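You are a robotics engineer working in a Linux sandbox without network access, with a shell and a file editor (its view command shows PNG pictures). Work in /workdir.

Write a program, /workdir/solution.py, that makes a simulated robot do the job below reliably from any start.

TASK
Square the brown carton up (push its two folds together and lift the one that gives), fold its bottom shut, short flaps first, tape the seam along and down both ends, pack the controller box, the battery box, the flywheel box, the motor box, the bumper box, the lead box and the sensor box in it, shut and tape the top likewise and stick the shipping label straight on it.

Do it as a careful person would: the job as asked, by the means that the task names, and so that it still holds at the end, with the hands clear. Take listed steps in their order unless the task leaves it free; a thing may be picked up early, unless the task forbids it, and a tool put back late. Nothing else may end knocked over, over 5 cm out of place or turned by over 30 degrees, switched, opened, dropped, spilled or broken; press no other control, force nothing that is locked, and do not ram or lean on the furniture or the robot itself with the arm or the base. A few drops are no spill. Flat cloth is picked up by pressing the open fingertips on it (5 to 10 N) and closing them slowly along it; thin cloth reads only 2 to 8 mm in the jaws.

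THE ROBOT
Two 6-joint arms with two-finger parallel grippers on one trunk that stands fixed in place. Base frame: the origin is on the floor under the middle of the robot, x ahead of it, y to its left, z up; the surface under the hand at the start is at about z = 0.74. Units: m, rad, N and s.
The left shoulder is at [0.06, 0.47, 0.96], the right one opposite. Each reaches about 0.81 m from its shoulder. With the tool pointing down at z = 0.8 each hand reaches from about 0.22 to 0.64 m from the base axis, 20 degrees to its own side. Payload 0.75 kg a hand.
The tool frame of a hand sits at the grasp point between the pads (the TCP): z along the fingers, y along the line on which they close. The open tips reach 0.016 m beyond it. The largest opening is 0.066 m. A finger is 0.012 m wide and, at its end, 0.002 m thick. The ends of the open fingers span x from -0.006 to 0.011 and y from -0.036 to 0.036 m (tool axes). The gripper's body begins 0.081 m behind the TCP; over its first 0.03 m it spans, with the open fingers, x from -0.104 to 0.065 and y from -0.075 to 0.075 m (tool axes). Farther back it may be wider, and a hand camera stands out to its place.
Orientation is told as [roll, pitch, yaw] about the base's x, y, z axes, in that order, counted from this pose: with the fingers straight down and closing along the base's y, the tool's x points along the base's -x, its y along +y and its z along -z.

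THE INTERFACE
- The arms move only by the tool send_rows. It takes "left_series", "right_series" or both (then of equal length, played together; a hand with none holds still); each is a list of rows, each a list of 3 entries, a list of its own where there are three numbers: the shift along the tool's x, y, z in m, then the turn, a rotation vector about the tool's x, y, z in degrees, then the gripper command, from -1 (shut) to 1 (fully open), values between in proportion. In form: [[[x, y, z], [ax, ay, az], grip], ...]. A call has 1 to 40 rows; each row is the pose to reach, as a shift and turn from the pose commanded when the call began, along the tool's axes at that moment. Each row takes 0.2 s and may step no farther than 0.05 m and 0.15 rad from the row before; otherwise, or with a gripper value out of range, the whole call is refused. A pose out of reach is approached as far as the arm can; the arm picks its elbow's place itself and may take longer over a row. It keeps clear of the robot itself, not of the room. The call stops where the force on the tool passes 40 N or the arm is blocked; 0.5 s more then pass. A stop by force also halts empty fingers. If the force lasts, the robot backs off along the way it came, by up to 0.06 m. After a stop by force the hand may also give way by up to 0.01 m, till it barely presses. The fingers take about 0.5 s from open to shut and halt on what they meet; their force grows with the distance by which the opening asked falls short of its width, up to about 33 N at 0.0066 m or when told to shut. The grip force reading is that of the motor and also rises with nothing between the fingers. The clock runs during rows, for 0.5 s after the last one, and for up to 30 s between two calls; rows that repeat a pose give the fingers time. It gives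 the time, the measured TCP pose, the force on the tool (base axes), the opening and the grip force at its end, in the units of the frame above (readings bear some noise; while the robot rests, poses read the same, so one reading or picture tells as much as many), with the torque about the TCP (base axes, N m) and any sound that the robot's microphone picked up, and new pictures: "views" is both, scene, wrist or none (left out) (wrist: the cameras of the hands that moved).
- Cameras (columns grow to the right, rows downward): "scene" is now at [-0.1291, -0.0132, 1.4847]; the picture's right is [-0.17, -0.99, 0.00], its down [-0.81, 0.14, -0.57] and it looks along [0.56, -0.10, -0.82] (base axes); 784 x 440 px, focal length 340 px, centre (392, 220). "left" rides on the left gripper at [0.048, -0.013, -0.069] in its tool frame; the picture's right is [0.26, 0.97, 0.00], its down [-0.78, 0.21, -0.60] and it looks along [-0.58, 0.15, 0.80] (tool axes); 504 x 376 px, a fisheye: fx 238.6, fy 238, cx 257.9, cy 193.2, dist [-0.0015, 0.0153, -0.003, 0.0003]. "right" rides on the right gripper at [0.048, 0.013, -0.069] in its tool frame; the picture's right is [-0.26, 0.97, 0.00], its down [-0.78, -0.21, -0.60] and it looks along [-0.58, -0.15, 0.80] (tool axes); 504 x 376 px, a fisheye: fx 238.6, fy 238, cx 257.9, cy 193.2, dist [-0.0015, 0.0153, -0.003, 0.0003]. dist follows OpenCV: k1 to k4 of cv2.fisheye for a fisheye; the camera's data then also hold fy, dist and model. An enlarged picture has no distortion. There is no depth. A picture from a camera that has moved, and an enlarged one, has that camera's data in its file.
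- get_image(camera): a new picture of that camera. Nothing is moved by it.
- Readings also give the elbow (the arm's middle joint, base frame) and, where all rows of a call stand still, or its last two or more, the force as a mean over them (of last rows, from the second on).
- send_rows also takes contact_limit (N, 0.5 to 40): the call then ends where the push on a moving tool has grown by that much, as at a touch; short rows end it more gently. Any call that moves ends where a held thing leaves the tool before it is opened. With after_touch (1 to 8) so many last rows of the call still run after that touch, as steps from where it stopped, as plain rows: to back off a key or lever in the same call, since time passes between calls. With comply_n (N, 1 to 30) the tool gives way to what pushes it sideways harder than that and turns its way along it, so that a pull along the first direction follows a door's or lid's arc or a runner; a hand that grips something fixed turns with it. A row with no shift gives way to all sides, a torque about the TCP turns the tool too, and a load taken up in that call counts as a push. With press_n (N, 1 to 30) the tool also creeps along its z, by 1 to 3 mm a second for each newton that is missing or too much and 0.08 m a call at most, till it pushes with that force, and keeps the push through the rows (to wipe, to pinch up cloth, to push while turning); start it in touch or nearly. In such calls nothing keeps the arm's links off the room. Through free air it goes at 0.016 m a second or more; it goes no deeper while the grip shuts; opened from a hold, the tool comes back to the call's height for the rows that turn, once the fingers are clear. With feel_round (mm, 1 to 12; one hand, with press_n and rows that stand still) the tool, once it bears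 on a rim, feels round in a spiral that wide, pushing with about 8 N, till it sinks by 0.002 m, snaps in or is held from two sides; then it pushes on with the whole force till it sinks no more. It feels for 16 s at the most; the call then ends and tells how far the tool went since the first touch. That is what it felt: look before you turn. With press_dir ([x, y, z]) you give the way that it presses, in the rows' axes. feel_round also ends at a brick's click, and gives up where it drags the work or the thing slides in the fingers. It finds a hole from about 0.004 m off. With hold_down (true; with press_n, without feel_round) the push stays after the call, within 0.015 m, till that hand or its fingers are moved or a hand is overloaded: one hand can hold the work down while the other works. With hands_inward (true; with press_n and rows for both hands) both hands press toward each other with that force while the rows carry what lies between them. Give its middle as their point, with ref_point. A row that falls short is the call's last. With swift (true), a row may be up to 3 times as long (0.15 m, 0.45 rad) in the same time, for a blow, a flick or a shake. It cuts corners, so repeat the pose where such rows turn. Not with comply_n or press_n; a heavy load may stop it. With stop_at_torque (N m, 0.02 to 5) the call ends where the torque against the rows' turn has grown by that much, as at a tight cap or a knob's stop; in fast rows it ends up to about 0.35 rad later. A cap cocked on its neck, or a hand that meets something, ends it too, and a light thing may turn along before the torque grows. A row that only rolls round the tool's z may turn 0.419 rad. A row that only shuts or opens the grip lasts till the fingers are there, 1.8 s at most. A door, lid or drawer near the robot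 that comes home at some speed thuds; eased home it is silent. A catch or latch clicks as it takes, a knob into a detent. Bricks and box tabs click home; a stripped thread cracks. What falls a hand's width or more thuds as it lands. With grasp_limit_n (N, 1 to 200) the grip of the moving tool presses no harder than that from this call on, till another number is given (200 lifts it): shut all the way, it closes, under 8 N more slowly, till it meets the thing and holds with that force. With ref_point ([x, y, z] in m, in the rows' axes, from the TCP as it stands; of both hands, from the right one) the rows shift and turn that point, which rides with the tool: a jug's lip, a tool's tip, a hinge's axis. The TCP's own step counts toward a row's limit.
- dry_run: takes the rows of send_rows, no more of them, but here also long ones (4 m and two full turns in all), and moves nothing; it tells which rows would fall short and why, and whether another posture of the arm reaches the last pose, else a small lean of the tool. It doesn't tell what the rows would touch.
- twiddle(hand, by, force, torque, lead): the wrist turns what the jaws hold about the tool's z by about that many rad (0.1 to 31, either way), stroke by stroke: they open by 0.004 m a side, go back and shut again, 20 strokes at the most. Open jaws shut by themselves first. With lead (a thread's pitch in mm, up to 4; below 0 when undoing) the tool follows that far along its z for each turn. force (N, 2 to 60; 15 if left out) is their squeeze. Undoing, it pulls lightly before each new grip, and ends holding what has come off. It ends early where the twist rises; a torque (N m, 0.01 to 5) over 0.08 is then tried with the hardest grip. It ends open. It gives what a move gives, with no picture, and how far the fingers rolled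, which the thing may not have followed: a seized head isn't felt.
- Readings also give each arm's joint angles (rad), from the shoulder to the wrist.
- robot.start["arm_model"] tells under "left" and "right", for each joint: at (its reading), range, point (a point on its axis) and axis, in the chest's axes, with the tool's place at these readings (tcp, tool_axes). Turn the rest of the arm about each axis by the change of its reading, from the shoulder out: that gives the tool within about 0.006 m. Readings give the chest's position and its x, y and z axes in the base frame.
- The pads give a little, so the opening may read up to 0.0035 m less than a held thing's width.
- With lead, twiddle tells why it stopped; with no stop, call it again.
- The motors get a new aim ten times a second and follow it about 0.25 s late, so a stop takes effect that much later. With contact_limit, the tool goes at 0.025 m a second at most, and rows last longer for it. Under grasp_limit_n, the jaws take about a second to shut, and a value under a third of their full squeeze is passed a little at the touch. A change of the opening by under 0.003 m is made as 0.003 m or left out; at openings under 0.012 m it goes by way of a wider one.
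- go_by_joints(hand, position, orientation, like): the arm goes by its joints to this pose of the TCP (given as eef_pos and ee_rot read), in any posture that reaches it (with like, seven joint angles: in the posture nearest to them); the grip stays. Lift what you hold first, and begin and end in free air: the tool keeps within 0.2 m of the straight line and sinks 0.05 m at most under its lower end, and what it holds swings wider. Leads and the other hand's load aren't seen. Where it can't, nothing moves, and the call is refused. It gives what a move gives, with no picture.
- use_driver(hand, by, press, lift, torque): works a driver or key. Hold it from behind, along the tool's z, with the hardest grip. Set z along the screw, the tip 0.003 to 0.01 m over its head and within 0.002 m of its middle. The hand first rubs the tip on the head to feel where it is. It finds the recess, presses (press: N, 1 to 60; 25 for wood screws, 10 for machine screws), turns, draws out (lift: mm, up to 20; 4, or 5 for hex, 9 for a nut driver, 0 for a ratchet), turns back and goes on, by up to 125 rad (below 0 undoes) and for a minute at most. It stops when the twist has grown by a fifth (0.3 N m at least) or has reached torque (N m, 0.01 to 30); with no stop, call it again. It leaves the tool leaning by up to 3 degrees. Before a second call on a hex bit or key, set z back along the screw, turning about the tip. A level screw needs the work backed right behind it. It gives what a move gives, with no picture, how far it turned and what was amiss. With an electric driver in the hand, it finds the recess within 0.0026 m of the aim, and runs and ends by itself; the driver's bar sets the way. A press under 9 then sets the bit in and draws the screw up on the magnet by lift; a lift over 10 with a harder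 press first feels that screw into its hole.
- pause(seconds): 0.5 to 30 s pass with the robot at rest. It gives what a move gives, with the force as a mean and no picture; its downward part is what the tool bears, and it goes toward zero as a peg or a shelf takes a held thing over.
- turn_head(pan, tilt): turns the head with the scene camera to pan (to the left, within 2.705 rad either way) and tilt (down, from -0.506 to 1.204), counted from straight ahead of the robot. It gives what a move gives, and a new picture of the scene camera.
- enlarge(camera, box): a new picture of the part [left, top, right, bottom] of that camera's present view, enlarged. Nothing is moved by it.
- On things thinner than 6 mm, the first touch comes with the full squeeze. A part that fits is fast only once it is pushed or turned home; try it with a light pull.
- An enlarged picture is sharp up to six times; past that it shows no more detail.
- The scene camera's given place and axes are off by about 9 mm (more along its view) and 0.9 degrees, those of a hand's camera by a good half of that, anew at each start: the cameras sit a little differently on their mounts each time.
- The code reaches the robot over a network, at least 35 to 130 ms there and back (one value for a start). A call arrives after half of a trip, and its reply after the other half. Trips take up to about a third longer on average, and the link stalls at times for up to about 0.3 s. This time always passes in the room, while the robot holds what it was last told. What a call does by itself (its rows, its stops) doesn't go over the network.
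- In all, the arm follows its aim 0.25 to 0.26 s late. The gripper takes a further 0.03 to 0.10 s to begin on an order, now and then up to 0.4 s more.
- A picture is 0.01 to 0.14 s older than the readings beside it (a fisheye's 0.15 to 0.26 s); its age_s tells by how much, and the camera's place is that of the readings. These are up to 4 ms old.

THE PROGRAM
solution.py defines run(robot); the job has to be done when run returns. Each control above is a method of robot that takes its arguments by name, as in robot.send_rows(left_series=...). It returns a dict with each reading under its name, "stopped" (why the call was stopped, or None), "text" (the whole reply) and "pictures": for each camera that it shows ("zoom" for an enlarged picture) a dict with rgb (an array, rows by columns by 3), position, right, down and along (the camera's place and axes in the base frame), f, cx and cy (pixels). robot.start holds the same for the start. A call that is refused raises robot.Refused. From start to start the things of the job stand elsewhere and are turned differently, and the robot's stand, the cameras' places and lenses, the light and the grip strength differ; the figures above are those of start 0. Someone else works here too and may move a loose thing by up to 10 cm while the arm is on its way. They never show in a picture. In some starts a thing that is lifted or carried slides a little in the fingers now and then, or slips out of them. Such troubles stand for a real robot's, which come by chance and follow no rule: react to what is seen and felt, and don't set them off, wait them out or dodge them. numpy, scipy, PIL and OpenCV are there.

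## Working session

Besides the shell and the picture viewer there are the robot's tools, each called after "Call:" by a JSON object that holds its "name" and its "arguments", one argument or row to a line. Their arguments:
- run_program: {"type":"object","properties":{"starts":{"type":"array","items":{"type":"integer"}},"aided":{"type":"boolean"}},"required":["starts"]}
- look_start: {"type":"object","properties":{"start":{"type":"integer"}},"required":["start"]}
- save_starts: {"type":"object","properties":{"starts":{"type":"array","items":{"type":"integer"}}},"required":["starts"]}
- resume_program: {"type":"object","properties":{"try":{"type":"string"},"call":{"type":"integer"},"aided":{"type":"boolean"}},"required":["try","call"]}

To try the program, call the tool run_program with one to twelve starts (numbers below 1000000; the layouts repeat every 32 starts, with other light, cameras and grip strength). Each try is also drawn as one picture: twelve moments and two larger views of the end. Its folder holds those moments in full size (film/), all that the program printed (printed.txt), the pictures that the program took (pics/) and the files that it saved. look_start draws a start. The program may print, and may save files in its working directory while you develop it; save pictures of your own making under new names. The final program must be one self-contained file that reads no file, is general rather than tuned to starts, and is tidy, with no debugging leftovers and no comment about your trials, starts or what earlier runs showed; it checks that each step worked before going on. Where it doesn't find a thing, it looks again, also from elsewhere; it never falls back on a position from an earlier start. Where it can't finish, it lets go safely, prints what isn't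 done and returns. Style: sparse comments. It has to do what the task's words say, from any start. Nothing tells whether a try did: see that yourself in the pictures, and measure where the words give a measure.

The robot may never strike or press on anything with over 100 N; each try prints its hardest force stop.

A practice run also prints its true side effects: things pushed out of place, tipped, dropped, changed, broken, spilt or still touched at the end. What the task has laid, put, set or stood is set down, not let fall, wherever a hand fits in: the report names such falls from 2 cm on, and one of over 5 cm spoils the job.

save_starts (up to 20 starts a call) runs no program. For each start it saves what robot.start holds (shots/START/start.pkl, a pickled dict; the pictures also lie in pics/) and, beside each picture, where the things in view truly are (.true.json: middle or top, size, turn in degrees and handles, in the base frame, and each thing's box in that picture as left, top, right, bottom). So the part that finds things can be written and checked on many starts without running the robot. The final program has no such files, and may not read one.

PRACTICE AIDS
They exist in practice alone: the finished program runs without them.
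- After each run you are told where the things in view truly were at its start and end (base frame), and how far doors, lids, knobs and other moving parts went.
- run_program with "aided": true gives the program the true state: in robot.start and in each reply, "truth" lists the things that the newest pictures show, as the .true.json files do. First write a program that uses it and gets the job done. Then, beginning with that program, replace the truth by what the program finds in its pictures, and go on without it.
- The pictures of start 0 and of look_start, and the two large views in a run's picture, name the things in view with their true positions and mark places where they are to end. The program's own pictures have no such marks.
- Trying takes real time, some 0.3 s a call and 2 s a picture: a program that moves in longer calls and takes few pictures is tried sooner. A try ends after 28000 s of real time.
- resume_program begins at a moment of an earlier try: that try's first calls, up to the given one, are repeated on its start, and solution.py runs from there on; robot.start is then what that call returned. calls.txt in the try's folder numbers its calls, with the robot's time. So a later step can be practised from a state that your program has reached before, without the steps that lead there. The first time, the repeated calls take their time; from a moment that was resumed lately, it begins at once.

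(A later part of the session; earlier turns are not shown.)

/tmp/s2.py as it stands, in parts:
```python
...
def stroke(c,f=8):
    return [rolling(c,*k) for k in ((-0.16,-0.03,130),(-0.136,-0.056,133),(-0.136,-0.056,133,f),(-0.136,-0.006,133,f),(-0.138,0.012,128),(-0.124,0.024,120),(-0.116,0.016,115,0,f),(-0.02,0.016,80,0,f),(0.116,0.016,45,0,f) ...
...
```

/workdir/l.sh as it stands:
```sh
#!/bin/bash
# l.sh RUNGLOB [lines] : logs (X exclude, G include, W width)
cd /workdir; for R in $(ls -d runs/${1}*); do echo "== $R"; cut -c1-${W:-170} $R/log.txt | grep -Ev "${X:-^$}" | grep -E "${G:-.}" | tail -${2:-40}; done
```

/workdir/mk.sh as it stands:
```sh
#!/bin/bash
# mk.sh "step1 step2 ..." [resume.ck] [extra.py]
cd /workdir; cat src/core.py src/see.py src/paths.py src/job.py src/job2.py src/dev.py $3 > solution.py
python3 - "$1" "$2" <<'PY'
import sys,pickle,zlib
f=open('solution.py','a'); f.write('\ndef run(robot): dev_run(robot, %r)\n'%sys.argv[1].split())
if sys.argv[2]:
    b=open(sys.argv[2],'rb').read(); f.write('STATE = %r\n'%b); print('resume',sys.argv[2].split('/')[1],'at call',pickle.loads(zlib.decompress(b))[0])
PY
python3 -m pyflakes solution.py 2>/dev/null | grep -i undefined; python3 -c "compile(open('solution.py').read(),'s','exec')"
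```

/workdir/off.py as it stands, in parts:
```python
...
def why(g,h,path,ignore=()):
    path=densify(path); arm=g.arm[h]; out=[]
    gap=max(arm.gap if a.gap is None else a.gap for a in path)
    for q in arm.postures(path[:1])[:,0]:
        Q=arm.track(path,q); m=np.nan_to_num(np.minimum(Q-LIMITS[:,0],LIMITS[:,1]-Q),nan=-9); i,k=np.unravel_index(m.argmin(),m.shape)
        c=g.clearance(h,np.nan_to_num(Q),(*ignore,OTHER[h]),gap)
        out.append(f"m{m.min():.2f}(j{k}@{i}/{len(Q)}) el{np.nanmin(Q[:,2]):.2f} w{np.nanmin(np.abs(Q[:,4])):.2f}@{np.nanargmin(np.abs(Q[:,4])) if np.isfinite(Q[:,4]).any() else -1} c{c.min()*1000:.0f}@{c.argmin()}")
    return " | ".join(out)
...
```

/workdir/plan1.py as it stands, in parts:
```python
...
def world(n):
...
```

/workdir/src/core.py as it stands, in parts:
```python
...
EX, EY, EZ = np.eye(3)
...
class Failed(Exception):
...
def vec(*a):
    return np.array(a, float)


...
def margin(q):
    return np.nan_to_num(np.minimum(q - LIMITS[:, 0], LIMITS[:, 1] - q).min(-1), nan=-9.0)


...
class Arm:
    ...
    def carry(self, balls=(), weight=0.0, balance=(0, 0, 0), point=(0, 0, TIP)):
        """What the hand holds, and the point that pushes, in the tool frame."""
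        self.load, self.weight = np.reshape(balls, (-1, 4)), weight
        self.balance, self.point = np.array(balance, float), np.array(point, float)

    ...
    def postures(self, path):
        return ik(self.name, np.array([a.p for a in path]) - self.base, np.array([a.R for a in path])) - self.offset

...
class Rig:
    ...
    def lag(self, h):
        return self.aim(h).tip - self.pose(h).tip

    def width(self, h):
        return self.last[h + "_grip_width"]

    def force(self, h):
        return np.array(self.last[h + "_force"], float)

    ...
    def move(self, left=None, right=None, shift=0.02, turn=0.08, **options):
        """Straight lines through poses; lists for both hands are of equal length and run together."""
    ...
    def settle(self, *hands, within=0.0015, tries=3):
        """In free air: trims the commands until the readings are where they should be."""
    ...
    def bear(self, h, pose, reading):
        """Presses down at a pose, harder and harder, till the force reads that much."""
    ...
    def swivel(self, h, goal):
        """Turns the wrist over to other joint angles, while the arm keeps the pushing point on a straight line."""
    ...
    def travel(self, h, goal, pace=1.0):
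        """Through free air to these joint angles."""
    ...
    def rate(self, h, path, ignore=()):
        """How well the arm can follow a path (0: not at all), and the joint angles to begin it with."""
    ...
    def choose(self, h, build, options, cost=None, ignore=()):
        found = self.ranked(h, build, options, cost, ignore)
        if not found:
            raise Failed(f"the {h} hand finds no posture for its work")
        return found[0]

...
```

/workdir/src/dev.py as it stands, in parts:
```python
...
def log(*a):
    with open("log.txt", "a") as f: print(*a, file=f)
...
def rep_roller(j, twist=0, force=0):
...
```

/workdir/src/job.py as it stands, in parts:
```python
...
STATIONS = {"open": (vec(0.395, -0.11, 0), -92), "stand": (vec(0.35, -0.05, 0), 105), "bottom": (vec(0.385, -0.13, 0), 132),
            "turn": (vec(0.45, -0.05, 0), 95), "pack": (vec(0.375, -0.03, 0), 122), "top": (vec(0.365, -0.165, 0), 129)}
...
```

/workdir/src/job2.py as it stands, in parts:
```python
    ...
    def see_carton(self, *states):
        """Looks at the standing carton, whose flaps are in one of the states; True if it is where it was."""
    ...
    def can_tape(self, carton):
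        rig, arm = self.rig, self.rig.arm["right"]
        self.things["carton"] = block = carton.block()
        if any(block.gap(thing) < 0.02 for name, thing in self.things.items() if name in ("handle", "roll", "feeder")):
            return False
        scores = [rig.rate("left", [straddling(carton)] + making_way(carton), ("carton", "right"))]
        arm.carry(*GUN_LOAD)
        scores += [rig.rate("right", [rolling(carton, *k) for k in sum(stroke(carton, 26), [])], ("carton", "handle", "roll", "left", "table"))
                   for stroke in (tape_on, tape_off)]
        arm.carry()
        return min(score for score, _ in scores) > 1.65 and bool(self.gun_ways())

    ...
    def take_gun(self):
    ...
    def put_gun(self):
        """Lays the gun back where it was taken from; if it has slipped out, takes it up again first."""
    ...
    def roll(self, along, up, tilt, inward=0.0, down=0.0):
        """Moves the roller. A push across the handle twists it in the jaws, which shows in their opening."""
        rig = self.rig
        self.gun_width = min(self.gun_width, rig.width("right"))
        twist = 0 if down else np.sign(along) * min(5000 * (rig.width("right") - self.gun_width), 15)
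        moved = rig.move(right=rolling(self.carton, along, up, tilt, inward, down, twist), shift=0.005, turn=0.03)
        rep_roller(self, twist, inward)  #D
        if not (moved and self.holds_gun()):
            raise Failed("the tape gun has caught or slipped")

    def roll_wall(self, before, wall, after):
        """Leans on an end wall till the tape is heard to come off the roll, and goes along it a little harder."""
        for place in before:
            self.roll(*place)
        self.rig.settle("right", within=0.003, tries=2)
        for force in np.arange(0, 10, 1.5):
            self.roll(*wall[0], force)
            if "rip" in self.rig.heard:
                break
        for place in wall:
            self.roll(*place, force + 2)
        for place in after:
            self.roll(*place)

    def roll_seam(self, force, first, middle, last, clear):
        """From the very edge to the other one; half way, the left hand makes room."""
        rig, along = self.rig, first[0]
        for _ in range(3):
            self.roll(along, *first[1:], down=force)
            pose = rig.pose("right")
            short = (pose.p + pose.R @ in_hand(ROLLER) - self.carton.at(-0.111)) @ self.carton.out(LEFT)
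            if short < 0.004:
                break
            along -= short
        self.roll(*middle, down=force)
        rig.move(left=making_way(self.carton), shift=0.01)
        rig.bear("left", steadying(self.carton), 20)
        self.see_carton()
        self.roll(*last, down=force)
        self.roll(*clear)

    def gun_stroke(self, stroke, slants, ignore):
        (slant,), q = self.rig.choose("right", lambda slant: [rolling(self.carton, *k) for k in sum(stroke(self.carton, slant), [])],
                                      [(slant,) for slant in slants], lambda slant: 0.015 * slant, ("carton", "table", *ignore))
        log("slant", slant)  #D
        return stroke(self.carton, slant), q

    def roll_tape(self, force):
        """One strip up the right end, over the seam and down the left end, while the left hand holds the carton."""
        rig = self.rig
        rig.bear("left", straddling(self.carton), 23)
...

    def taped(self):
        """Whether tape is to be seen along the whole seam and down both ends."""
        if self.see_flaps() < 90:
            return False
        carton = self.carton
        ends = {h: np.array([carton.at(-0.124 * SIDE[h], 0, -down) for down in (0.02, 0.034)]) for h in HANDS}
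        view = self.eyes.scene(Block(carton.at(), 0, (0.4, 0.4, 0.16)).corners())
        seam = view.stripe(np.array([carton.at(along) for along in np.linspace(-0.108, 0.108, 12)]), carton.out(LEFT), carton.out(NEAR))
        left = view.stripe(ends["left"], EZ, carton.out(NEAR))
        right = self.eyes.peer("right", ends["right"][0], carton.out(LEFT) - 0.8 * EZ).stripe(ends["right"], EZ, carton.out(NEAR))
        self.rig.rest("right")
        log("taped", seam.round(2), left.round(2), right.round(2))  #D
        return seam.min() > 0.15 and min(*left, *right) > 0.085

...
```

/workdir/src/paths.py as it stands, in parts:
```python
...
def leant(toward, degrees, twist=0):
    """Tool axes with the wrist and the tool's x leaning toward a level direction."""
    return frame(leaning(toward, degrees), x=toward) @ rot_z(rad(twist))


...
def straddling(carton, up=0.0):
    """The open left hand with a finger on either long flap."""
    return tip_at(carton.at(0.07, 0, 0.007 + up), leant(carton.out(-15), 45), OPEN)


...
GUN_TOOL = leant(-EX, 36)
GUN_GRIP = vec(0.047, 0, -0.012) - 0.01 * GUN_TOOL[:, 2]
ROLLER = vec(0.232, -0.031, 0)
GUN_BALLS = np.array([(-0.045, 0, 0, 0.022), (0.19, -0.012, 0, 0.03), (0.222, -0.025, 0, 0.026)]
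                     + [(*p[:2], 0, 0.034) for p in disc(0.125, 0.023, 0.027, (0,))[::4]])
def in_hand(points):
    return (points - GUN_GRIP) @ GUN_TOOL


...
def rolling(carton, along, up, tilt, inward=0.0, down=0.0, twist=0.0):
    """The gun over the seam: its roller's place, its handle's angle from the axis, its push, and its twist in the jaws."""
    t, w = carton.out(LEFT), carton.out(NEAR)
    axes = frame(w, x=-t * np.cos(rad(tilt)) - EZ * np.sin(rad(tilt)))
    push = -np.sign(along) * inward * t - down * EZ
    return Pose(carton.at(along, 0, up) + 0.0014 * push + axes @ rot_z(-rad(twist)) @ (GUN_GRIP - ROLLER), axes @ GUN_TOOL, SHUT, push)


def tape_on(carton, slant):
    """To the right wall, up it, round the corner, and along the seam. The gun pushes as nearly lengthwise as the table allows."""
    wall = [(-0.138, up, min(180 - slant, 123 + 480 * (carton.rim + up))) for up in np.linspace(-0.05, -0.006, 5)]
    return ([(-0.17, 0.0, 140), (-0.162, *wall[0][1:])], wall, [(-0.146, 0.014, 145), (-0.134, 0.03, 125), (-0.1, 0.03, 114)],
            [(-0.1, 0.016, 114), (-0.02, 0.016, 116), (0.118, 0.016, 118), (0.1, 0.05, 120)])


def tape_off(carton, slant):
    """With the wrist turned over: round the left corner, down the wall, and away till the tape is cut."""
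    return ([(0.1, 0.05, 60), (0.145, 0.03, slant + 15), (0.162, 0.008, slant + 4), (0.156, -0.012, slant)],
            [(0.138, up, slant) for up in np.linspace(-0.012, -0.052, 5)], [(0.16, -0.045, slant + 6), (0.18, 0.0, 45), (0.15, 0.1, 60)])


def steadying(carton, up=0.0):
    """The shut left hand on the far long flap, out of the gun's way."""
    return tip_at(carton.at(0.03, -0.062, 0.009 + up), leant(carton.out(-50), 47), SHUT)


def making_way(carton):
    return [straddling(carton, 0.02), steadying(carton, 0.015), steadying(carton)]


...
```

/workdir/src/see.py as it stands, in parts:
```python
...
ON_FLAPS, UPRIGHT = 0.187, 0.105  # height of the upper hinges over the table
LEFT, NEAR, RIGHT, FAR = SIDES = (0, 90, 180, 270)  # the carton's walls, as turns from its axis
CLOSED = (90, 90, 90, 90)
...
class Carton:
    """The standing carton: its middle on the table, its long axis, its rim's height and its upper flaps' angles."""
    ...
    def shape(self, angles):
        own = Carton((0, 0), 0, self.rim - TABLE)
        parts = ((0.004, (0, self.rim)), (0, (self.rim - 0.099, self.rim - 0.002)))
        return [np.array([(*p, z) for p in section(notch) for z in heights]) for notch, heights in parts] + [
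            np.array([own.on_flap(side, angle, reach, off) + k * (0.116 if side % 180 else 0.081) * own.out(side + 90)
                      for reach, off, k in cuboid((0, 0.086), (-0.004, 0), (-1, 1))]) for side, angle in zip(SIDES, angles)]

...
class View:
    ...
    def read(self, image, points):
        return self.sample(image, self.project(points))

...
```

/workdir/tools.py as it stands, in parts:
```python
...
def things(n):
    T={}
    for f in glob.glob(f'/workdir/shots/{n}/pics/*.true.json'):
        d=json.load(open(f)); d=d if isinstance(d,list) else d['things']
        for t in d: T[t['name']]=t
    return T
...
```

```bash
cd /workdir && X='gun share' ./l.sh 093 60 | cut -c1-130
```

```text
== runs/093_start3
gun #249 t=541 r tip[ 0.396 -0.424  0.752] e[-2. -1. -0.] r[-0. -0. -0.] F[-3. -1.  2.] w22.3
   #251 go_by_joints REFUSED it found no way there; nothing moved
   jump [ 14.  -8. 147.  21. -18.  50.] [ 13.  -9. 135.  24.  -7. 112.]
0.047 -0.012 36 grip 20.6
[[ -3  -2  -2   2   4   5   7  10   8   7   9   8   7   8   6]
 [-30 -28 -30  -3   6  24  52  62  69  80  87  93  93  99  98]
 [  3   3   3   3   1   1   3   4  13  21  28  35  46  51  62]]
   #271 go_by_joints REFUSED it found no way there; nothing moved
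   jump [ -6.  -7. 120.  54.  27.  89.] [  5.  -6. 139.  37.  -1.  38.]
gun #294 t=615 r tip[ 0.398 -0.421  0.752] e[ 2. -2.  0.] r[ 0. -0. -0.] F[-2. -1.  3.] w22.0
   #296 go_by_joints REFUSED it found no way there; nothing moved
   jump [ 14.  -8. 147.  27. -17.  45.] [ 13. -10. 135.  35.  -6. 102.]
0.04 -0.012 36 grip 20.3
[[ -2  -2  -2   0   2   4   6   8   8   7   8   7   7   7   6]
 [-31 -35 -30 -17  -3  15  40  48  54  66  66  83  93  96  99]
 [  1   1   1   1   1   1   3   4   8  13  21  26  33  42  49]]
   #316 send_rows: right hand out of reach, approached as far as the arm can: row 1 (row 1: the arm can't take that pose from this
   #316 go_by_joints REFUSED it found no way there; nothing moved
   jump [ 12. -12. 132.  73.  -2.  64.] [ 14.  -9. 145.  46. -16.  25.]
gun #339 t=686 r tip[ 0.387 -0.415  0.752] e[-1. -1. -1.] r[-0.  0. -0.] F[-3. -1.  2.] w22.1
   #341 go_by_joints REFUSED it found no way there; nothing moved
   jump [ 16.  -9. 147.  38. -17.  35.] [ 15. -12. 134.  53.  -6.  84.]
0.03 -0.012 36 grip 21.7
[[ -2  -3  -2   2   3   4   6   7   8   9   9   9  12  12  14]
 [-35 -34 -22  -4   3  20  32  47  57  71  77  91 108 127 141]
 [  3   3   3   3   1   1   1   1   3   4  12  15  15  19  19]]
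FAIL #360 <lambda>:2309>exp:2330>move:351 Failed('the right hand cannot reach [ 0.511 -0.447  1.049]')
```

```bash
cd /workdir && cat > x1.py <<'E'

def exp(j):
    global GUN_GRIP, GUN_TOOL, GUN_LOAD
    rig = j.rig
    for x, z, lean in ((.03,-.012,36),(.02,-.012,36),(.005,-.012,36),(.03,-.018,30),(.025,-.018,20)):
        GUN_TOOL = leant(-EX, lean); GUN_GRIP = vec(x, 0, z) - 0.01 * GUN_TOOL[:, 2]
        GUN_LOAD = np.c_[in_hand(GUN_BALLS[:, :3]), GUN_BALLS[:, 3]], 4.5, in_hand(vec(0.11, 0.012, 0)), in_hand(ROLLER)
        j.take_gun()
        for c,s,psi in ((j.carton,-.09,145),(Carton((.52,-.47), 120, 0.0),0,55)):
          try:
            _, q = rig.choose("right", lambda: [rolling(c,s,u,psi) for u in (.07,.02)], [()], ignore=("table","carton"))
            rig.travel("right", q, pace=.7); rig.move(right=rolling(c,s,.03,psi), shift=.005)
            out=[]
            for u in np.arange(.026,-.045,-.007):
                rig.move(right=rolling(c,s,u,psi), shift=.0025)
                out.append((rig.force("right")[2], np.array(rig.last["right_ft_torque"])@c.out(NEAR)*100, rig.width("right")*1e4-217))
            log(x,z,lean,"psi",psi); log(np.array(out).T.round().astype(int)); rep_roller(j)
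            rig.move(right=rolling(c,s,.07,psi))
          except Failed as e: log(e)
        j.put_gun()
E
./mk.sh "close_bottom exp" runs/091_start3/close_bottom.ck x1.py
```

```text
resume 091_start3 at call 238
```

Call:
{"name": "resume_program", "arguments": {
  "try": "091_start3",
  "call": 238,
  "aided": true
}}

```text
start 3: the program ran to its end; ended at 792 s after 168 calls; force stops 0; side effects: sp carton back bottom is still touched; sp carton front bottom is still touched; picture: runs/094_start3/film.png
truly, at the start (base frame, m): brown carton middle [0.489, -0.05, 0.742], turned -92.0 degrees; controller box middle [0.505, 0.13, 0.752], turned -101.0 degrees; brown carton inside top [0.444, -0.049, 0.828], turned -92.0 degrees; battery box middle [0.381, 0.266, 0.756], turned 0.0 degrees; flywheel box middle [0.304, 0.369, 0.75], turned 136.0 degrees; motor box middle [0.312, 0.184, 0.759], turned 14.0 degrees; bumper box middle [0.422, 0.351, 0.754], turned 41.0 degrees; lead box middle [0.595, 0.228, 0.753], turned -96.0 degrees; sensor box middle [0.404, 0.164, 0.751], turned 42.0 degrees; shipping label middle [0.668, -0.286, 0.815], turned -66.0 degrees; brown carton front bottom flap middle [0.395, -0.048, 0.742], turned to 0.0 degrees (shut 90.0, open 0.0); brown carton left bottom flap middle [0.4, -0.013, 0.749], turned to 0.0 degrees (shut 90.0, open 0.0); brown carton back bottom flap middle [0.39, -0.217, 0.752], turned to 0.0 degrees (shut 90.0, open 0.0); brown carton right bottom flap middle [0.393, -0.253, 0.745], turned to -0.0 degrees (shut 90.0, open 0.0); brown carton left wall middle [0.49, -0.015, 0.749], turned to 2.0 degrees (shut 90.0, open 0.0); brown carton back wall middle [0.484, -0.22, 0.752],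 turned to 178.0 degrees (shut 90.0, open 0.0)
truly, at the end (base frame, m): brown carton middle [0.319, -0.197, 0.876], turned -46.0 degrees; controller box middle [0.529, 0.48, 0.752], turned 0.0 degrees; brown carton inside top [0.381, -0.136, 0.921], turned -46.0 degrees; battery box middle [0.381, 0.266, 0.756], turned 0.0 degrees; flywheel box middle [0.304, 0.369, 0.75], turned 136.0 degrees; motor box middle [0.318, 0.479, 0.759], turned 91.0 degrees; bumper box middle [0.422, 0.351, 0.754], turned 41.0 degrees; sensor box middle [0.422, 0.477, 0.751], turned 90.0 degrees; shipping label middle [0.668, -0.286, 0.815], turned -66.0 degrees; brown carton left bottom flap middle [0.328, -0.083, 0.92], turned to 93.7 degrees (shut 90.0, open 0.0); brown carton left wall middle [0.299, -0.051, 0.876], turned to 87.7 degrees (shut 90.0, open 0.0); brown carton front bottom flap middle [0.35, -0.167, 0.933], turned to 81.8 degrees (shut 90.0, open 0.0); brown carton back bottom flap middle [0.418, -0.11, 0.934], turned to 81.1 degrees (shut 90.0, open 0.0); brown carton back wall middle [0.448, -0.081, 0.876], turned to 92.3 degrees (shut 90.0, open 0.0); brown carton right bottom flap middle [0.439, -0.194, 0.921], turned to 93.6 degrees (shut 90.0, open 0.0); brown carton left top flap middle [0.299, -0.051, 0.787], turned to 0.0 degrees (shut 90.0, open 0.0)
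truly, parts that move: brown carton front bottom flap turns from 90 (shut) to 0 (open) degrees: 0 at the start, 0 to 90.4 on the way, 81.8 at the end; brown carton left bottom flap turns from 90 (shut) to 0 (open) degrees: 0 at the start, 0 to 93.9 on the way, 93.7 at the end; brown carton back bottom flap turns from 90 (shut) to 0 (open) degrees: 0 at the start, 0 to 90.4 on the way, 81.1 at the end; brown carton right bottom flap turns from 90 (shut) to 0 (open) degrees: -0 at the start, -0 to 93.7 on the way, 93.6 at the end; brown carton left wall turns from 90 (shut) to 0 (open) degrees: 2 at the start, 2 to 88 on the way, 87.7 at the end; brown carton back wall turns from 90 (shut) to 0 (open) degrees: 178 at the start, 92 to 178 on the way, 92.3 at the end; brown carton left top flap turns from 90 (shut) to 0 (open) degrees: 0 at the start, 0 to 0 on the way, 0 at the end; brown carton right wall turns from 90 (shut) to 0 (open) degrees: 87.8 at the start, 87.7 to 87.8 on the way, 87.7 at the end
```

```bash
cd /workdir && X='gun share|REFUSED|jump|^gun|f0 tw0 read\[-[2-9]..' ./l.sh 094 60 | cut -c1-130
```

```text
== runs/094_start3
0.03 -0.012 36 psi 145
[[  -2   -2    1    2    5    4    6    4    6    5    7]
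 [  19   15  -18  -41  -57  -59  -74  -85  -91  -99 -112]
 [   1    1    1    1    3    4   10   15   21   24   30]]
0.03 -0.012 36 psi 55
[[ -2  -2  -3   2   5   8   7  10  12  14  14]
 [-34 -34 -22   4  26  52  67  85 111 137 135]
 [  1   1   1   1   1   1   4   4   6   6  22]]
0.02 -0.012 36 psi 145
[[  -2   -2    1    2    4    4    4    4    5    6    6]
 [  27   14  -18  -32  -50  -63  -67  -67  -89 -101 -114]
 [   1    1    1    1    3    4   12   15   19   22   24]]
0.02 -0.012 36 psi 55
[[ -2  -3  -1   2   6   6   6   7   9  11  10]
 [-40 -34 -20  17  42  49  57  92  93 116 133]
 [  1   1   1   1   1   4  12  13  17  19  30]]
   #366 send_rows STOP stopped in row 40 (right hand): the held thing left the tool; the commanded pose is now the measured one
   #366 send_rows: heard: thud
0.005 -0.012 36 psi 145
[[   1    1    2    0    2    2    1    1    1    2    1]
 [  -3   -2   -4   -2    1   -1    1    1    0   -2   -3]
 [-217 -217 -217 -217 -217 -217 -217 -217 -217 -217 -217]]
0.005 -0.012 36 psi 55
[[   2    1    1    1    1    2    2    2    1    1    1]
 [  -6   -9  -10   -5   -8   -4    2   -4   -7   -6   -4]
 [-217 -217 -217 -217 -217 -217 -217 -217 -217 -217 -217]]
FAIL #404 <lambda>:2309>exp:2333>put_gun:1843>take_gun:1805>see_gun:1766 Failed('the tape gun is not to be seen')
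```

```bash
cd /workdir && G='rip|snap|taped' ./l.sh 092 200 | sed -n 8,30p | cut -c1-110; G='rip|snap' ./l.sh 082 12| cut -c1-140;  G='rip|snap' ./l.sh 065 8| cut -c1-140; G='rip|snap' ./l.sh 091_start1 8| cut -c1-140
```

```text
  #375 f0 tw0 read[131   2   7] true[132  10   7] psi121 F[ 0 -2  8] w22.1 rip snap
  #386 f4 tw3 read[130  -2  -9] true[142  14 -36] psi24 F[ 9 -3 -6] w22.9 rip
  #387 f6 tw6 read[123  -2  -1] true[140  15 -38] psi27 F[10 -3 -4] w24.5 rip
  #394 f0 tw15 read[104  -3 108] true[143  13  93] psi73 F[ 1 -0 -6] w24.3 snap
taped [0.04 0.5  0.49 0.49 0.5  0.5  0.5  0.5  0.48 0.49 0.49 0.46] [0.03 0.11] [0.01 0.01]
  #450 f11 tw-14 read[-100    3   16] true[-127    7  -33] psi139 F[-11  -4  -6] w26.8 rip
  #455 f0 tw0 read[-90  -7  16] true[-87   4  15] psi118 F[-2 -0  9] w22.1 snap rip
  #458 f0 tw0 read[-12  -5  14] true[-8  5 16] psi120 F[-3 -2  7] w22.3 rip rip
  #465 f0 tw0 read[126   4   6] true[131  10   7] psi120 F[ 1 -1  0] w22.3 rip rip rip
  #466 f0 tw2 read[96  0 48] true[97  8 47] psi120 F[-0  1 -5] w22.1 snap
  #474 f2 tw0 read[143  -2 -18] true[141   8 -19] psi15 F[ 8 -2 -6] w22.0 rip
  #478 f4 tw0 read[140  -1 -45] true[139  10 -47] psi15 F[ 6  1 -3] w22.0 rip
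  #482 f0 tw0 read[152  -0  96] true[151   7  95] psi60 F[ 1  0 -6] w22.0 snap
taped [0.52 0.5  0.49 0.49 0.48 0.51 0.5  0.51 0.5  0.49 0.47 0.45] [0.02 0.11] [0.01 0.13]
  #544 f0 tw0 read[-87  -7  10] true[-82   5  15] psi121 F[-2  1 12] w22.7 rip
  #545 f0 tw0 read[-114   -0   -6] true[-90   8  16] psi127 F[3 3 0] w23.9 rip
  #546 f0 tw0 read[-14   2  -7] true[10  8 16] psi128 F[-3 -3  3] w23.9 rip rip rip
  #553 f0 tw0 read[107   2 -12] true[132  10  11] psi127 F[-6 -1  6] w24.1 rip rip rip snap
  #565 f4 tw7 read[123  -2   9] true[140  13 -26] psi26 F[10 -4 -5] w24.5 rip
  #568 f6 tw15 read[107  -3  10] true[134  16 -38] psi31 F[ 5  0 -2] w26.3 rip
  #573 f0 tw15 read[ 99  -2 112] true[134  10  98] psi71 F[-0 -1 -6] w24.3 snap
taped [0.5  0.48 0.49 0.48 0.48 0.5  0.51 0.5  0.5  0.48 0.49 0.47] [0.03 0.12] [0.01 0.19]
== runs/082_start0
  #615 aim[-127.   -0.  -48.] read[-123.   -2.  -51.] true[-142.    1.  -66.] psi128 F[-10.  -3.  -5.] w23.7 rip ['heard: rip, snap, rip']
  #616 aim[-127.   -0.   -4.] read[-121.    0.  -10.] true[-142.    1.  -27.] psi127 F[-4. -1. -8.] w23.8 rip ['heard: rip, snap, rip']
  #622 aim[-108.   -0.    5.] read[-104.   -3.    8.] true[-101.    2.   14.] psi118 F[-1.  0.  3.] w21.7  ['heard: rip']
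  #623 aim[-20.   0.   5.] read[-16.  -1.   8.] true[-8.  6. 14.] psi104 F[-3. -2.  5.] w21.8 ripriprip ['heard: rip, rip, rip, rip']
  #633 aim[-40.   0.   5.] read[-40.  -4.  11.] true[-37.   5.  15.] psi60 F[ 1. -1. 10.] w21.7  ['heard: rip']
  #635 aim[116.  -0.   5.] read[116.   4.   3.] true[112.   8.  14.] psi42 F[-4.  2.  2.] w22.4 ripripripriprip ['heard: rip, rip, rip, rip,
  #639 aim[125.  -0. -12.] read[124.   4. -16.] true[136.   7. -23.] psi30 F[ 8. -2. -5.] w22.1  ['heard: rip']
  #640 aim[125.  -0. -58.] read[122.   4. -58.] true[135.   7. -66.] psi31 F[ 4.  1. -1.] w22.4 rip ['heard: rip, snap, rip']
   #643 send_rows: heard: snap
  #643 aim[150.   0. 100.] read[159.   3.  96.] true[171.   5.  98.] psi65 F[ 1. -0. -6.] w22.0  ['heard: snap']
== runs/065_start0
  #271 aim[-20.  -0.   5.] read[-12.   3.   3.] true[-0.  6. 15.] psi106 F[-2. -2.  6.] w22.4 ripripriprip ['heard: rip, rip, rip, rip, rip'
  #277 aim[-40.   0.   5.] read[-42.  -1.   8.] true[-43.   5.  16.] psi57 F[ 1. -2. 13.] w22.1  ['heard: rip']
  #279 aim[116.   0.   5.] read[113.   2.   0.] true[108.   6.  17.] psi39 F[-5.  2.  2.] w22.6 ripripripriprip ['heard: rip, rip, rip, rip,
  #280 aim[135.   0.  20.] read[140.   5.  13.] true[149.   8.  16.] psi38 F[-4.  3. -5.] w21.7  ['heard: rip']
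  #283 aim[125.  -0. -10.] read[125.   5. -22.] true[140.   8. -28.] psi31 F[ 9. -4. -5.] w22.4  ['heard: rip']
  #284 aim[125.   0. -58.] read[122.   5. -68.] true[141.   8. -75.] psi32 F[ 5.  1. -2.] w22.4  ['heard: rip']
   #287 send_rows: heard: snap
  #287 aim[150.   0. 100.] read[159.   5.  90.] true[174.   6.  94.] psi65 F[ 1. -1. -6.] w22.0  ['heard: snap']
== runs/091_start1
  #295 aim[-127.   -0.  -40.] read[-124.   -1.  -42.] true[-125.  -10.  -48.] psi132 F[-11.  -5.  -5.] w22.7  ['heard: rip']
  #296 aim[-127.    0.   -4.] read[-122.   -1.   -8.] true[-124.  -12.  -16.] psi132 F[-5.  0. -6.] w22.7  ['heard: rip']
  #301 aim[-108.    0.    5.] read[-99.  -6.  12.] true[-90. -11.  15.] psi118 F[-2. -0.  8.] w22.0  ['heard: rip']
  #302 aim[-20.   0.   5.] read[-16.  -3.  13.] true[-7. -4. 16.] psi101 F[-4. -3.  9.] w22.0 ripripriprip ['heard: rip, rip, rip, rip, rip'
```

```bash
cd /workdir && ls runs/092_start3/pics | grep png | awk -F_ '$1>480 && $1<520 || $1>590' | tr '\n' ' '; sed -n '/def stripe/,/^    def find_table/p' src/see.py | head -20
```

```text
516_zoom.png 607_zoom.png 642_zoom.png 647_zoom.png 648_zoom.png 650_right.png 654_zoom.png     def stripe(self, points, along, across):
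        """How clearly a band as wide as the tape stands out from the card at points of its middle line."""
        def colour(off):
            patch = cuboid(np.linspace(-0.005, 0.005, 7), off + np.linspace(-0.004, 0.004, 7), (0,))[:, :2] @ np.array([along, across])
            logs = np.log([self.read(self.rgb[..., k], points[:, None] + patch).mean(1) for k in range(3)]).T
            return logs - 0.5 * logs.mean(1, keepdims=True)

        steps = [[norm(colour(off + k * 0.015) - colour(off + k * 0.034)) for k in (-1, 1)] for off in np.linspace(-0.012, 0.012, 5)]
        return np.nan_to_num(np.fmin.reduce(steps, 1)).max(0)

    def find_table(self):
```

```bash
cd /workdir && python3 - <<'E'
exec(open('off.py').read())
a=cv2.imread('runs/092_start3/pics/648_zoom.png'); b=cv2.imread('runs/092_start3/pics/650_right.png')
h,w=a.shape[:2]; a=a[int(.2*h):int(.9*h),int(.25*w):int(.75*w)]
cv2.imwrite('pics/m.png',np.clip(np.hstack([cv2.resize(x,None,fx=420/x.shape[0],fy=420/x.shape[0]) for x in (a,b)])*1.4,0,255))
E
```

```text
[ WARN:0@0.299] global loadsave.cpp:1063 imwrite_ Unsupported depth image for selected encoder is fallbacked to CV_8U.
```

View /workdir/pics/m.png

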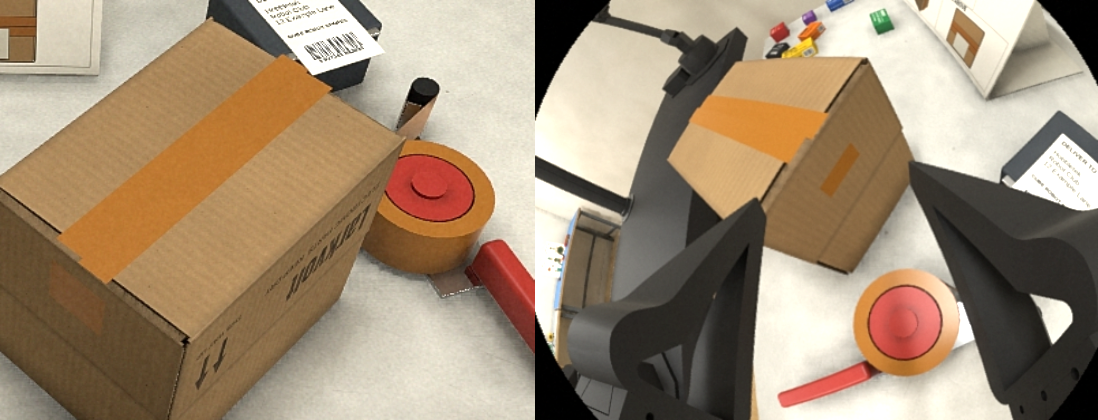

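```bash
cd /workdir && python3 - <<'E'
p=open('src/paths.py').read()
a=p.index('def tape_on('); b=p.index('def steadying(')
p=p[:a]+'''def tape_on(carton, slant):
    """To the right wall, up it, over its edge, and on to the seam's middle. The gun pushes as nearly lengthwise as the table allows."""
    wall = [(-0.138, up, min(180 - slant, 123 + 480 * (carton.rim + up))) for up in np.linspace(-0.042, 0.002, 5)]
    return ([(-0.17, 0.0, 140), (-0.162, *wall[0][1:])], wall, [(-0.134, 0.02, 150), (-0.124, 0.028, 125), (-0.111, 0.028, 103)],
            [(-0.111, 0.016, 103), (-0.02, 0.016, 101), (-0.02, 0.05, 95)])


def tape_off(carton, slant):
    """With the wrist turned over: the rest of the seam, round the left edge, down the wall, and away till the tape is cut."""
    return ([(-0.02, 0.05, 60), (-0.026, 0.016, 60), (0.113, 0.016, 55)],
            [(0.13, 0.026, 45), (0.152, 0.012, slant + 10), (0.156, -0.011, slant)],
            [(0.138, -0.011 - down, slant + 250 * down) for down in np.linspace(0, 0.038, 5)],
            [(0.16, -0.04, slant + 14), (0.18, 0.0, 45), (0.15, 0.1, 60)])


'''+p[b:]
p=p.replace("GUN_GRIP = vec(0.047, 0, -0.012)","GUN_GRIP = vec(0.03, 0, -0.012)")
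open('src/paths.py','w').write(p)
p=open('src/job2.py').read()
a=p.index('    def roll_wall('); b=p.index('    def taped(')
p=p[:a]+'''    def roll_wall(self, before, wall, after):
        """Leans on an end wall till the tape is heard to come off the roll, and goes along it a little harder."""
        for place in before:
            self.roll(*place)
        self.rig.settle("right", within=0.003, tries=2)
        for force in np.arange(0, 8, 1.5):
            self.roll(*wall[0], force)
            if "rip" in self.rig.heard:
                break
        for more, place in zip((2.5, 3, 3.5, 3.5), wall[1:]):
            self.roll(*place, force + more)
        for place in after:
            self.roll(*place)

    def roll_on(self, force, first, middle):
        """Sets the roller down just inside the edge, and rolls to the middle."""
        rig, (along, up, tilt) = self.rig, first
        for more in (0, 0.012, 0.024):
            self.roll(along + more, up + 0.012, tilt)
            rig.settle("right", within=0.003, tries=2)
            self.roll(along + more, up, tilt, down=force)
            if rig.lag("right")[2] < 0.002 or True:
                return self.roll(*middle, down=force)
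            self.roll(along - 0.03, up, tilt)
        raise Failed("the roller misses the top")

    def gun_stroke(self, stroke, slants):
        (slant,), q = self.rig.choose("right", lambda slant: [rolling(self.carton, *k) for k in sum(stroke(self.carton, slant), [])],
                                      [(slant,) for slant in slants], lambda slant: 0.02 * slant, ("carton", "table", "left"))
        log("slant", slant)  #D
        return stroke(self.carton, slant), q

    def roll_tape(self, force):
        """One strip up the right end, over the seam and down the left end, while the left hand holds the carton."""
        rig = self.rig
        rig.bear("left", straddling(self.carton), 23)
        (*end, (first, middle, lifted)), q = self.gun_stroke(tape_on, (14, 24, 34, 44))
        rig.travel("right", q, pace=0.7)
        self.roll_wall(*end)
        self.roll_on(force, first, middle)
        rig.move(left=making_way(self.carton), shift=0.01)
        rig.bear("left", steadying(self.carton), 20)
        self.roll(*lifted)
        self.see_carton()
        (seam, *end), q = self.gun_stroke(tape_off, (8, 12, 16, 20, 26, 32))
        if rig.swivel("right", q):
            for place in seam[1:]:
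                self.roll(*place, down=force)
            self.roll_wall(*end)

'''+p[b:]
p=p.replace("min(5000 * (rig.width","min(4000 * (rig.width").replace("stroke(carton, 26), [])], (\"carton\", \"handle\", \"roll\", \"left\", \"table\"))\n                   for stroke in (tape_on, tape_off)]","stroke(carton, slant), [])], (\"carton\", \"handle\", \"roll\", \"left\", \"table\"))\n                   for stroke, slant in ((tape_on, 30), (tape_off, 20))]")
open('src/job2.py','w').write(p)
E
cat > t1.py <<'E'
exec(open('off.py').read())
j=world(0); g=j.rig; arm=g.arm['right']
for k in list(g.things):
    if k not in('deck','mast'): del g.things[k]
for name,rim in (('bottom',ON_FLAPS),('top',UPRIGHT)):
  for d in ((0,0,0),(.026,.026,0),(0,0,-6),(0,0,6)):
    at,ax=STATIONS[name]; c=Carton(at[:2]+d[:2],ax+d[2],rim,CLOSED); arm.carry(*GUN_LOAD)
    print(name,d,[[float(round(g.rate('right',[rolling(c,*k) for k in sum(f(c,s),[])],('left','table'))[0],2)) for s in S] for f,S in ((tape_on,(14,24,34)),(tape_off,(8,12,16,20,26)))])
E
python3 t1.py; ./mk.sh "close_bottom tape_bottom" runs/091_start3/close_bottom.ck
```

```text
bottom (0, 0, 0) [[1.76, 1.76, 1.76], [1.59, 1.7, 1.79, 1.84, 1.87]]
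bottom (0.026, 0.026, 0) [[1.73, 1.73, 1.73], [0.0, 0.0, 0.0, 0.0, 1.72]]
bottom (0, 0, -6) [[0.0, 0.0, 0.0], [0.0, 0.0, 0.0, 0.0, 0.0]]
bottom (0, 0, 6) [[1.61, 1.79, 1.85], [0.0, 0.0, 0.0, 0.0, 1.81]]
top (0, 0, 0) [[1.82, 1.82, 1.82], [0.0, 1.49, 1.67, 1.79, 1.87]]
top (0.026, 0.026, 0) [[1.79, 1.79, 1.79], [0.0, 0.0, 0.0, 1.73, 1.82]]
top (0, 0, -6) [[0.0, 0.0, 0.0], [0.0, 0.0, 0.0, 0.0, 1.77]]
top (0, 0, 6) [[1.78, 1.82, 1.87], [0.0, 0.0, 0.0, 0.0, 0.0]]
resume 091_start3 at call 238
```

Call:
{"name": "resume_program", "arguments": {
  "try": "091_start3",
  "call": 238,
  "aided": true
}}

```text
start 3: the program ran to its end; ended at 709 s after 90 calls; force stops 0; side effects: none; picture: runs/095_start3/film.png
truly, at the start (base frame, m): brown carton middle [0.489, -0.05, 0.742], turned -92.0 degrees; controller box middle [0.505, 0.13, 0.752], turned -101.0 degrees; brown carton inside top [0.444, -0.049, 0.828], turned -92.0 degrees; battery box middle [0.381, 0.266, 0.756], turned 0.0 degrees; flywheel box middle [0.304, 0.369, 0.75], turned 136.0 degrees; motor box middle [0.312, 0.184, 0.759], turned 14.0 degrees; bumper box middle [0.422, 0.351, 0.754], turned 41.0 degrees; lead box middle [0.595, 0.228, 0.753], turned -96.0 degrees; sensor box middle [0.404, 0.164, 0.751], turned 42.0 degrees; shipping label middle [0.668, -0.286, 0.815], turned -66.0 degrees; brown carton front bottom flap middle [0.395, -0.048, 0.742], turned to 0.0 degrees (shut 90.0, open 0.0); brown carton left bottom flap middle [0.4, -0.013, 0.749], turned to 0.0 degrees (shut 90.0, open 0.0); brown carton back bottom flap middle [0.39, -0.217, 0.752], turned to 0.0 degrees (shut 90.0, open 0.0); brown carton right bottom flap middle [0.393, -0.253, 0.745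], turned to -0.0 degrees (shut 90.0, open 0.0); brown carton left wall middle [0.49, -0.015, 0.749], turned to 2.0 degrees (shut 90.0, open 0.0); brown carton back wall middle [0.484, -0.22, 0.752], turned to 178.0 degrees (shut 90.0, open 0.0)
truly, at the end (base frame, m): brown carton middle [0.281, 0.123, 0.876], turned -119.0 degrees; controller box middle [0.529, 0.48, 0.752], turned 0.0 degrees; brown carton inside top [0.357, 0.081, 0.921], turned -119.0 degrees; battery box middle [0.381, 0.266, 0.756], turned 0.0 degrees; flywheel box middle [0.304, 0.369, 0.75], turned 136.0 degrees; motor box middle [0.318, 0.479, 0.759], turned 91.0 degrees; bumper box middle [0.422, 0.351, 0.754], turned 41.0 degrees; lead box middle [0.595, 0.228, 0.753], turned -96.0 degrees; sensor box middle [0.422, 0.477, 0.751], turned 90.0 degrees; shipping label middle [0.668, -0.286, 0.815], turned -66.0 degrees; red tape gun middle [0.436, -0.409, 0.769], turned 1.0 degrees; brown carton left wall middle [0.416, 0.189, 0.876], turned to 90.5 degrees (shut 90.0, open 0.0); brown carton left bottom flap middle [0.396, 0.151, 0.92], turned to 93.6 degrees (shut 90.0, open 0.0); brown carton front bottom flap middle [0.27, 0.129, 0.968], turned to -17.6 degrees (shut 90.0, open 0.0)
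truly, parts that move: brown carton front bottom flap turns from 90 (shut) to 0 (open) degrees: 0 at the start, -61.5 to 90.4 on the way, -17.6 at the end; brown carton left bottom flap turns from 90 (shut) to 0 (open) degrees: 0 at the start, 0 to 93.9 on the way, 93.6 at the end; brown carton back bottom flap turns from 90 (shut) to 0 (open) degrees: 0 at the start, 0 to 90.4 on the way, 53.5 at the end; brown carton right bottom flap turns from 90 (shut) to 0 (open) degrees: -0 at the start, -0 to 93.7 on the way, 93.4 at the end; brown carton left wall turns from 90 (shut) to 0 (open) degrees: 2 at the start, 2 to 90.5 on the way, 90.5 at the end; brown carton back wall turns from 90 (shut) to 0 (open) degrees: 178 at the start, 89.2 to 178 on the way, 89.5 at the end; brown carton left top flap turns from 90 (shut) to 0 (open) degrees: 0 at the start, 0 to 0 on the way, 0 at the end; brown carton right wall turns from 90 (shut) to 0 (open) degrees: 87.7 at the start, 87.7 to 90.8 on the way, 90.5 at the end
```

```bash
cd /workdir && X='gun share|drag|pinch|REFUSED|jump' ./l.sh 095 500 | sed -n 2,44p | cut -c1-110; G='taped|FAIL|STOP|roll_tape' ./l.sh 095 30
```

```text
gun #248 t=540 r tip[ 0.38  -0.424  0.75 ] e[-1. -1. -2.] r[ 0.  0. -0.] F[-3. -0.  4.] w22.0
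slant 14
  #257 f0 tw-0 read[-174    3   -3] true[-177  -12   -7] psi138 F[ 5  3 -5] w21.8
  #258 f0 tw-0 read[-168   -1  -26] true[-169  -13  -29] psi166 F[2 5 6] w21.8
  #261 f0 tw-5 read[-137    0  -37] true[-136  -14  -19] psi171 F[-10  -2  -2] w22.9
  #262 f2 tw-4 read[-136    1  -36] true[-136  -14  -22] psi170 F[-12  -3  -1] w22.9
  #263 f3 tw-4 read[-135    0  -36] true[-135  -13  -21] psi170 F[-15  -2  -1] w22.9
  #264 f4 tw-4 read[-134   -0  -36] true[-135  -13  -22] psi170 F[-16  -1   0] w22.9
  #265 f6 tw-4 read[-134    0  -35] true[-135  -13  -22] psi170 F[-17   1  -0] w22.7
  #266 f8 tw-4 read[-134    0  -35] true[-134  -12  -22] psi170 F[-13   2   2] w22.7
  #267 f10 tw-4 read[-131    0  -32] true[-132  -12  -22] psi170 F[-22  -2  -4] w22.7
  #268 f10 tw-4 read[-131    2  -30] true[-133  -11  -24] psi168 F[-17  -1  -6] w22.5
  #269 f11 tw-3 read[-131    2  -24] true[-132  -11  -24] psi166 F[-16  -1  -6] w22.1
  #270 f11 tw-1 read[-130    2  -19] true[-132  -12  -22] psi165 F[-15   1  -6] w22.0
  #271 f0 tw-1 read[-136    8   -7] true[-139  -14  -14] psi146 F[ 0  0 -6] w21.8
  #272 f0 tw-0 read[-131    9   -2] true[-136  -16   -6] psi122 F[-5 -3 -3] w21.8
  #273 f0 tw-0 read[-129    7    6] true[-133  -18    3] psi99 F[-5 -3 -1] w21.8
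  #274 f0 tw-0 read[-127    7    6] true[-131  -18    5] psi99 F[-5 -4 -0] w21.8
  #277 f0 tw0 read[-101   -3    9] true[-105  -20   10] psi104 F[-1  0  7] w22.0
  #278 f0 tw0 read[-14  -0   8] true[-15 -18  10] psi102 F[-3 -3  7] w21.8
  #285 f0 tw-0 read[-16   2  48] true[-15 -18  49] psi96 F[-0 -0 -7] w21.8
   carton [ 0.393 -0.132] 136 (90, 90, 90, 90) share 0.76 err [ 7. -1.] 1 tilt None bb90 bw92 fb54 lb94 lw88 r
slant 20
swivel [ 27. -16. -38. -32. -28. -24.   7.  19.]
  #289 f0 tw0 read[-21   8 -12] true[-14  -9 -15] psi64 F[-1 -1 -2] w22.3
  #290 f0 tw0 read[107   5  -4] true[104   8  -2] psi54 F[-7  3 -2] w22.0
  #291 f0 tw1 read[127   2  29] true[128   7  30] psi46 F[-6  3 -6] w21.8
  #292 f0 tw0 read[149  -2  32] true[144   7  39] psi27 F[-4  2  4] w22.1
  #293 f0 tw1 read[158   1   0] true[158  18   6] psi20 F[-5  2  0] w22.0
  #296 f0 tw1 read[133  -0 -12] true[135  15  -8] psi20 F[ 4 -3 -2] w22.0
  #297 f2 tw1 read[129  -0 -12] true[130  15  -7] psi19 F[ 3 -4 -3] w22.0
  #298 f3 tw1 read[124  -0 -12] true[125  14  -8] psi19 F[ 3 -4 -1] w22.0
  #299 f4 tw1 read[120  -0 -13] true[123  14 -12] psi20 F[ 4 -4 -2] w22.0
  #300 f6 tw1 read[117  -1 -14] true[120  13 -13] psi20 F[ 4 -4 -2] w21.8
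  #301 f8 tw0 read[114  -0 -14] true[118  13 -15] psi20 F[ 2 -2 -2] w21.8
  #302 f10 tw0 read[106   4 -24] true[109  15 -24] psi22 F[ 4 -4 -2] w21.8
  #303 f10 tw0 read[102   5 -32] true[106  15 -30] psi23 F[ 4 -3 -1] w21.8
  #304 f11 tw0 read[101   5 -38] true[105  16 -38] psi26 F[ 3 -2  0] w21.8
  #305 f11 tw0 read[ 99   4 -47] true[102  18 -43] psi27 F[ 3 -2  0] w21.8
  #306 f0 tw0 read[152   3 -46] true[154  20 -42] psi33 F[-8  2 -3] w21.8
  #307 f0 tw0 read[181   2 -14] true[183  19 -10] psi45 F[-0  0 -7] w21.8
  #308 f0 tw0 read[155   2  88] true[156  18  92] psi61 F[ 1 -0 -6] w21.8
   carton [ 0.268 -0.01 ] 151 (90, 90, 90, 90) share 0.31 err [-89. -91.] -90 tilt None bb54 bw90 fb-18 lb94 l
== runs/095_start3
taped [0.02 0.07 0.32 0.22 0.11 0.14 0.12 0.06 0.23 0.05 0.07 0.05] [0.07 0.11] [0.07 0.1 ]
FAIL #328 tape_bottom:1969>tape:1965>hold_again:1943>choose:502 Failed('the left hand finds no posture for its work')
```

```bash
cd /workdir && grep -n '"feeder"' src/job.py | cut -c1-200; G='carton \[' ./l.sh 091_start1 2 | cut -c1-100; python3 - <<'E'
p=open('src/paths.py').read()
p=p.replace("GUN_GRIP = vec(0.03, 0, -0.012)","GUN_GRIP = vec(0.04, 0, -0.012)")
p=p.replace("[(-0.02, 0.05, 60), (-0.026, 0.016, 60), (0.113, 0.016, 55)]","[(-0.02, 0.05, 62), (-0.024, 0.016, 65), (0.113, 0.016, 67)]")
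p=p.replace("(0.13, 0.026, 45)","(0.13, 0.026, 50)")
open('src/paths.py','w').write(p)
E
python3 t1.py
```

```text
135:            self.things["feeder"] = on_table(centre + 0.013 * heading(yaw + 90), yaw, (0.12, 0.14, 0.075))
240:        tools = [self.things[k] for k in ("handle", "roll", "feeder") if k in self.things]
== runs/091_start1
   carton [ 0.379 -0.114] 146 (90, 90, 90, 90) share 0.71 err [ 1. -7.] 0 tilt None bb90 bw89 fb90 l
   carton [ 0.374 -0.103] 151 (90, 90, 90, 90) share 0.75 err [-0. -5.] 0 tilt None bb90 bw88 fb90 l
bottom (0, 0, 0) [[1.76, 1.76, 1.76], [1.72, 1.79, 1.83, 1.86, 1.87]]
bottom (0.026, 0.026, 0) [[1.74, 1.74, 1.74], [0.0, 0.0, 0.0, 1.74, 1.83]]
bottom (0, 0, -6) [[0.0, 0.0, 0.0], [0.0, 0.0, 0.0, 0.0, 0.0]]
bottom (0, 0, 6) [[1.69, 1.82, 1.86], [0.0, 0.0, 0.0, 1.74, 1.87]]
top (0, 0, 0) [[1.83, 1.83, 1.83], [0.0, 0.0, 1.77, 1.84, 1.87]]
top (0.026, 0.026, 0) [[1.8, 1.8, 1.8], [0.0, 0.0, 1.7, 1.77, 1.84]]
top (0, 0, -6) [[0.0, 0.0, 0.0], [0.0, 0.0, 0.0, 1.68, 1.8]]
top (0, 0, 6) [[1.79, 1.83, 1.87], [0.0, 0.0, 0.0, 0.0, 1.76]]
```

```bash
cd /workdir && cat > t2.py <<'E'
exec(open('off.py').read())
j=world(0); g=j.rig; arm=g.arm['right']
for k in list(g.things):
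    if k not in('deck','mast'): del g.things[k]
arm.carry(*GUN_LOAD)
def ok(c,k,b):
    q=arm.postures([rolling(c,*k)])[b,0]; return margin(q)>.1 and abs(q[4])>.2 and q[2]>.45
for name,rim in (('bottom',ON_FLAPS),('top',UPRIGHT)):
  for d in ((0,0,-6),(0,0,0),(0,0,6),(0,0,12),(.026,.026,0),(-.02,-.02,0)):
    at,ax=STATIONS[name]; c=Carton(at[:2]+d[:2],ax+d[2],rim,CLOSED)
    def lim(s,b,rng):
        last=None
        for psi in rng:
            if not ok(c,(s,.016,psi),b): break
            last=psi
        return last
    print(name,d,'on min psi',[lim(s,1,range(140,50,-2)) for s in (-.11,-.02,.113)],'off max',[lim(s,0,range(40,130,2)) for s in (-.11,-.024,.113)], why(g,'right',[rolling(c,*k) for k in sum(tape_off(c,20)[1:],[])],('table',)).split('|')[0])
E
python3 t2.py
```

```text
bottom (0, 0, -6) on min psi [90, 98, 112] off max [72, 88, 112] m-9.00(j1@5/21) el0.40 w1.40@0 c70@4 
bottom (0, 0, 0) on min psi [84, 94, 108] off max [64, 80, 104] m0.32(j1@6/21) el0.82 w1.30@0 c26@6 
bottom (0, 0, 6) on min psi [80, 88, 102] off max [58, 70, 96] m0.37(j5@20/21) el1.11 w1.20@0 c5@6 
bottom (0, 0, 12) on min psi [74, 84, 98] off max [52, 64, 86] m0.34(j5@20/21) el1.28 w1.11@0 c-11@6 
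bottom (0.026, 0.026, 0) on min psi [86, 94, 108] off max [64, 78, 104] m0.15(j1@6/21) el0.50 w1.28@0 c53@6 
bottom (-0.02, -0.02, 0) on min psi [84, 94, 108] off max [64, 80, 104] m0.40(j1@6/21) el0.97 w1.32@0 c6@6 
top (0, 0, -6) on min psi [88, 98, 118] off max [80, 92, 108] m0.07(j1@6/21) el0.60 w1.33@0 c34@11 
top (0, 0, 0) on min psi [82, 92, 108] off max [74, 86, 104] m0.27(j1@6/21) el1.00 w1.25@0 c18@6 
top (0, 0, 6) on min psi [78, 88, 102] off max [68, 78, 98] m0.40(j1@6/21) el1.28 w1.17@0 c-5@6 
top (0, 0, 12) on min psi [72, 82, 98] off max [62, 72, 92] m0.52(j1@6/21) el1.51 w1.09@0 c-24@6 
top (0.026, 0.026, 0) on min psi [84, 94, 108] off max [74, 86, 104] m0.16(j1@6/21) el0.79 w1.22@0 c34@6 
top (-0.02, -0.02, 0) on min psi [82, 92, 108] off max [72, 84, 104] m0.33(j1@6/21) el1.13 w1.28@0 c-2@6 
```

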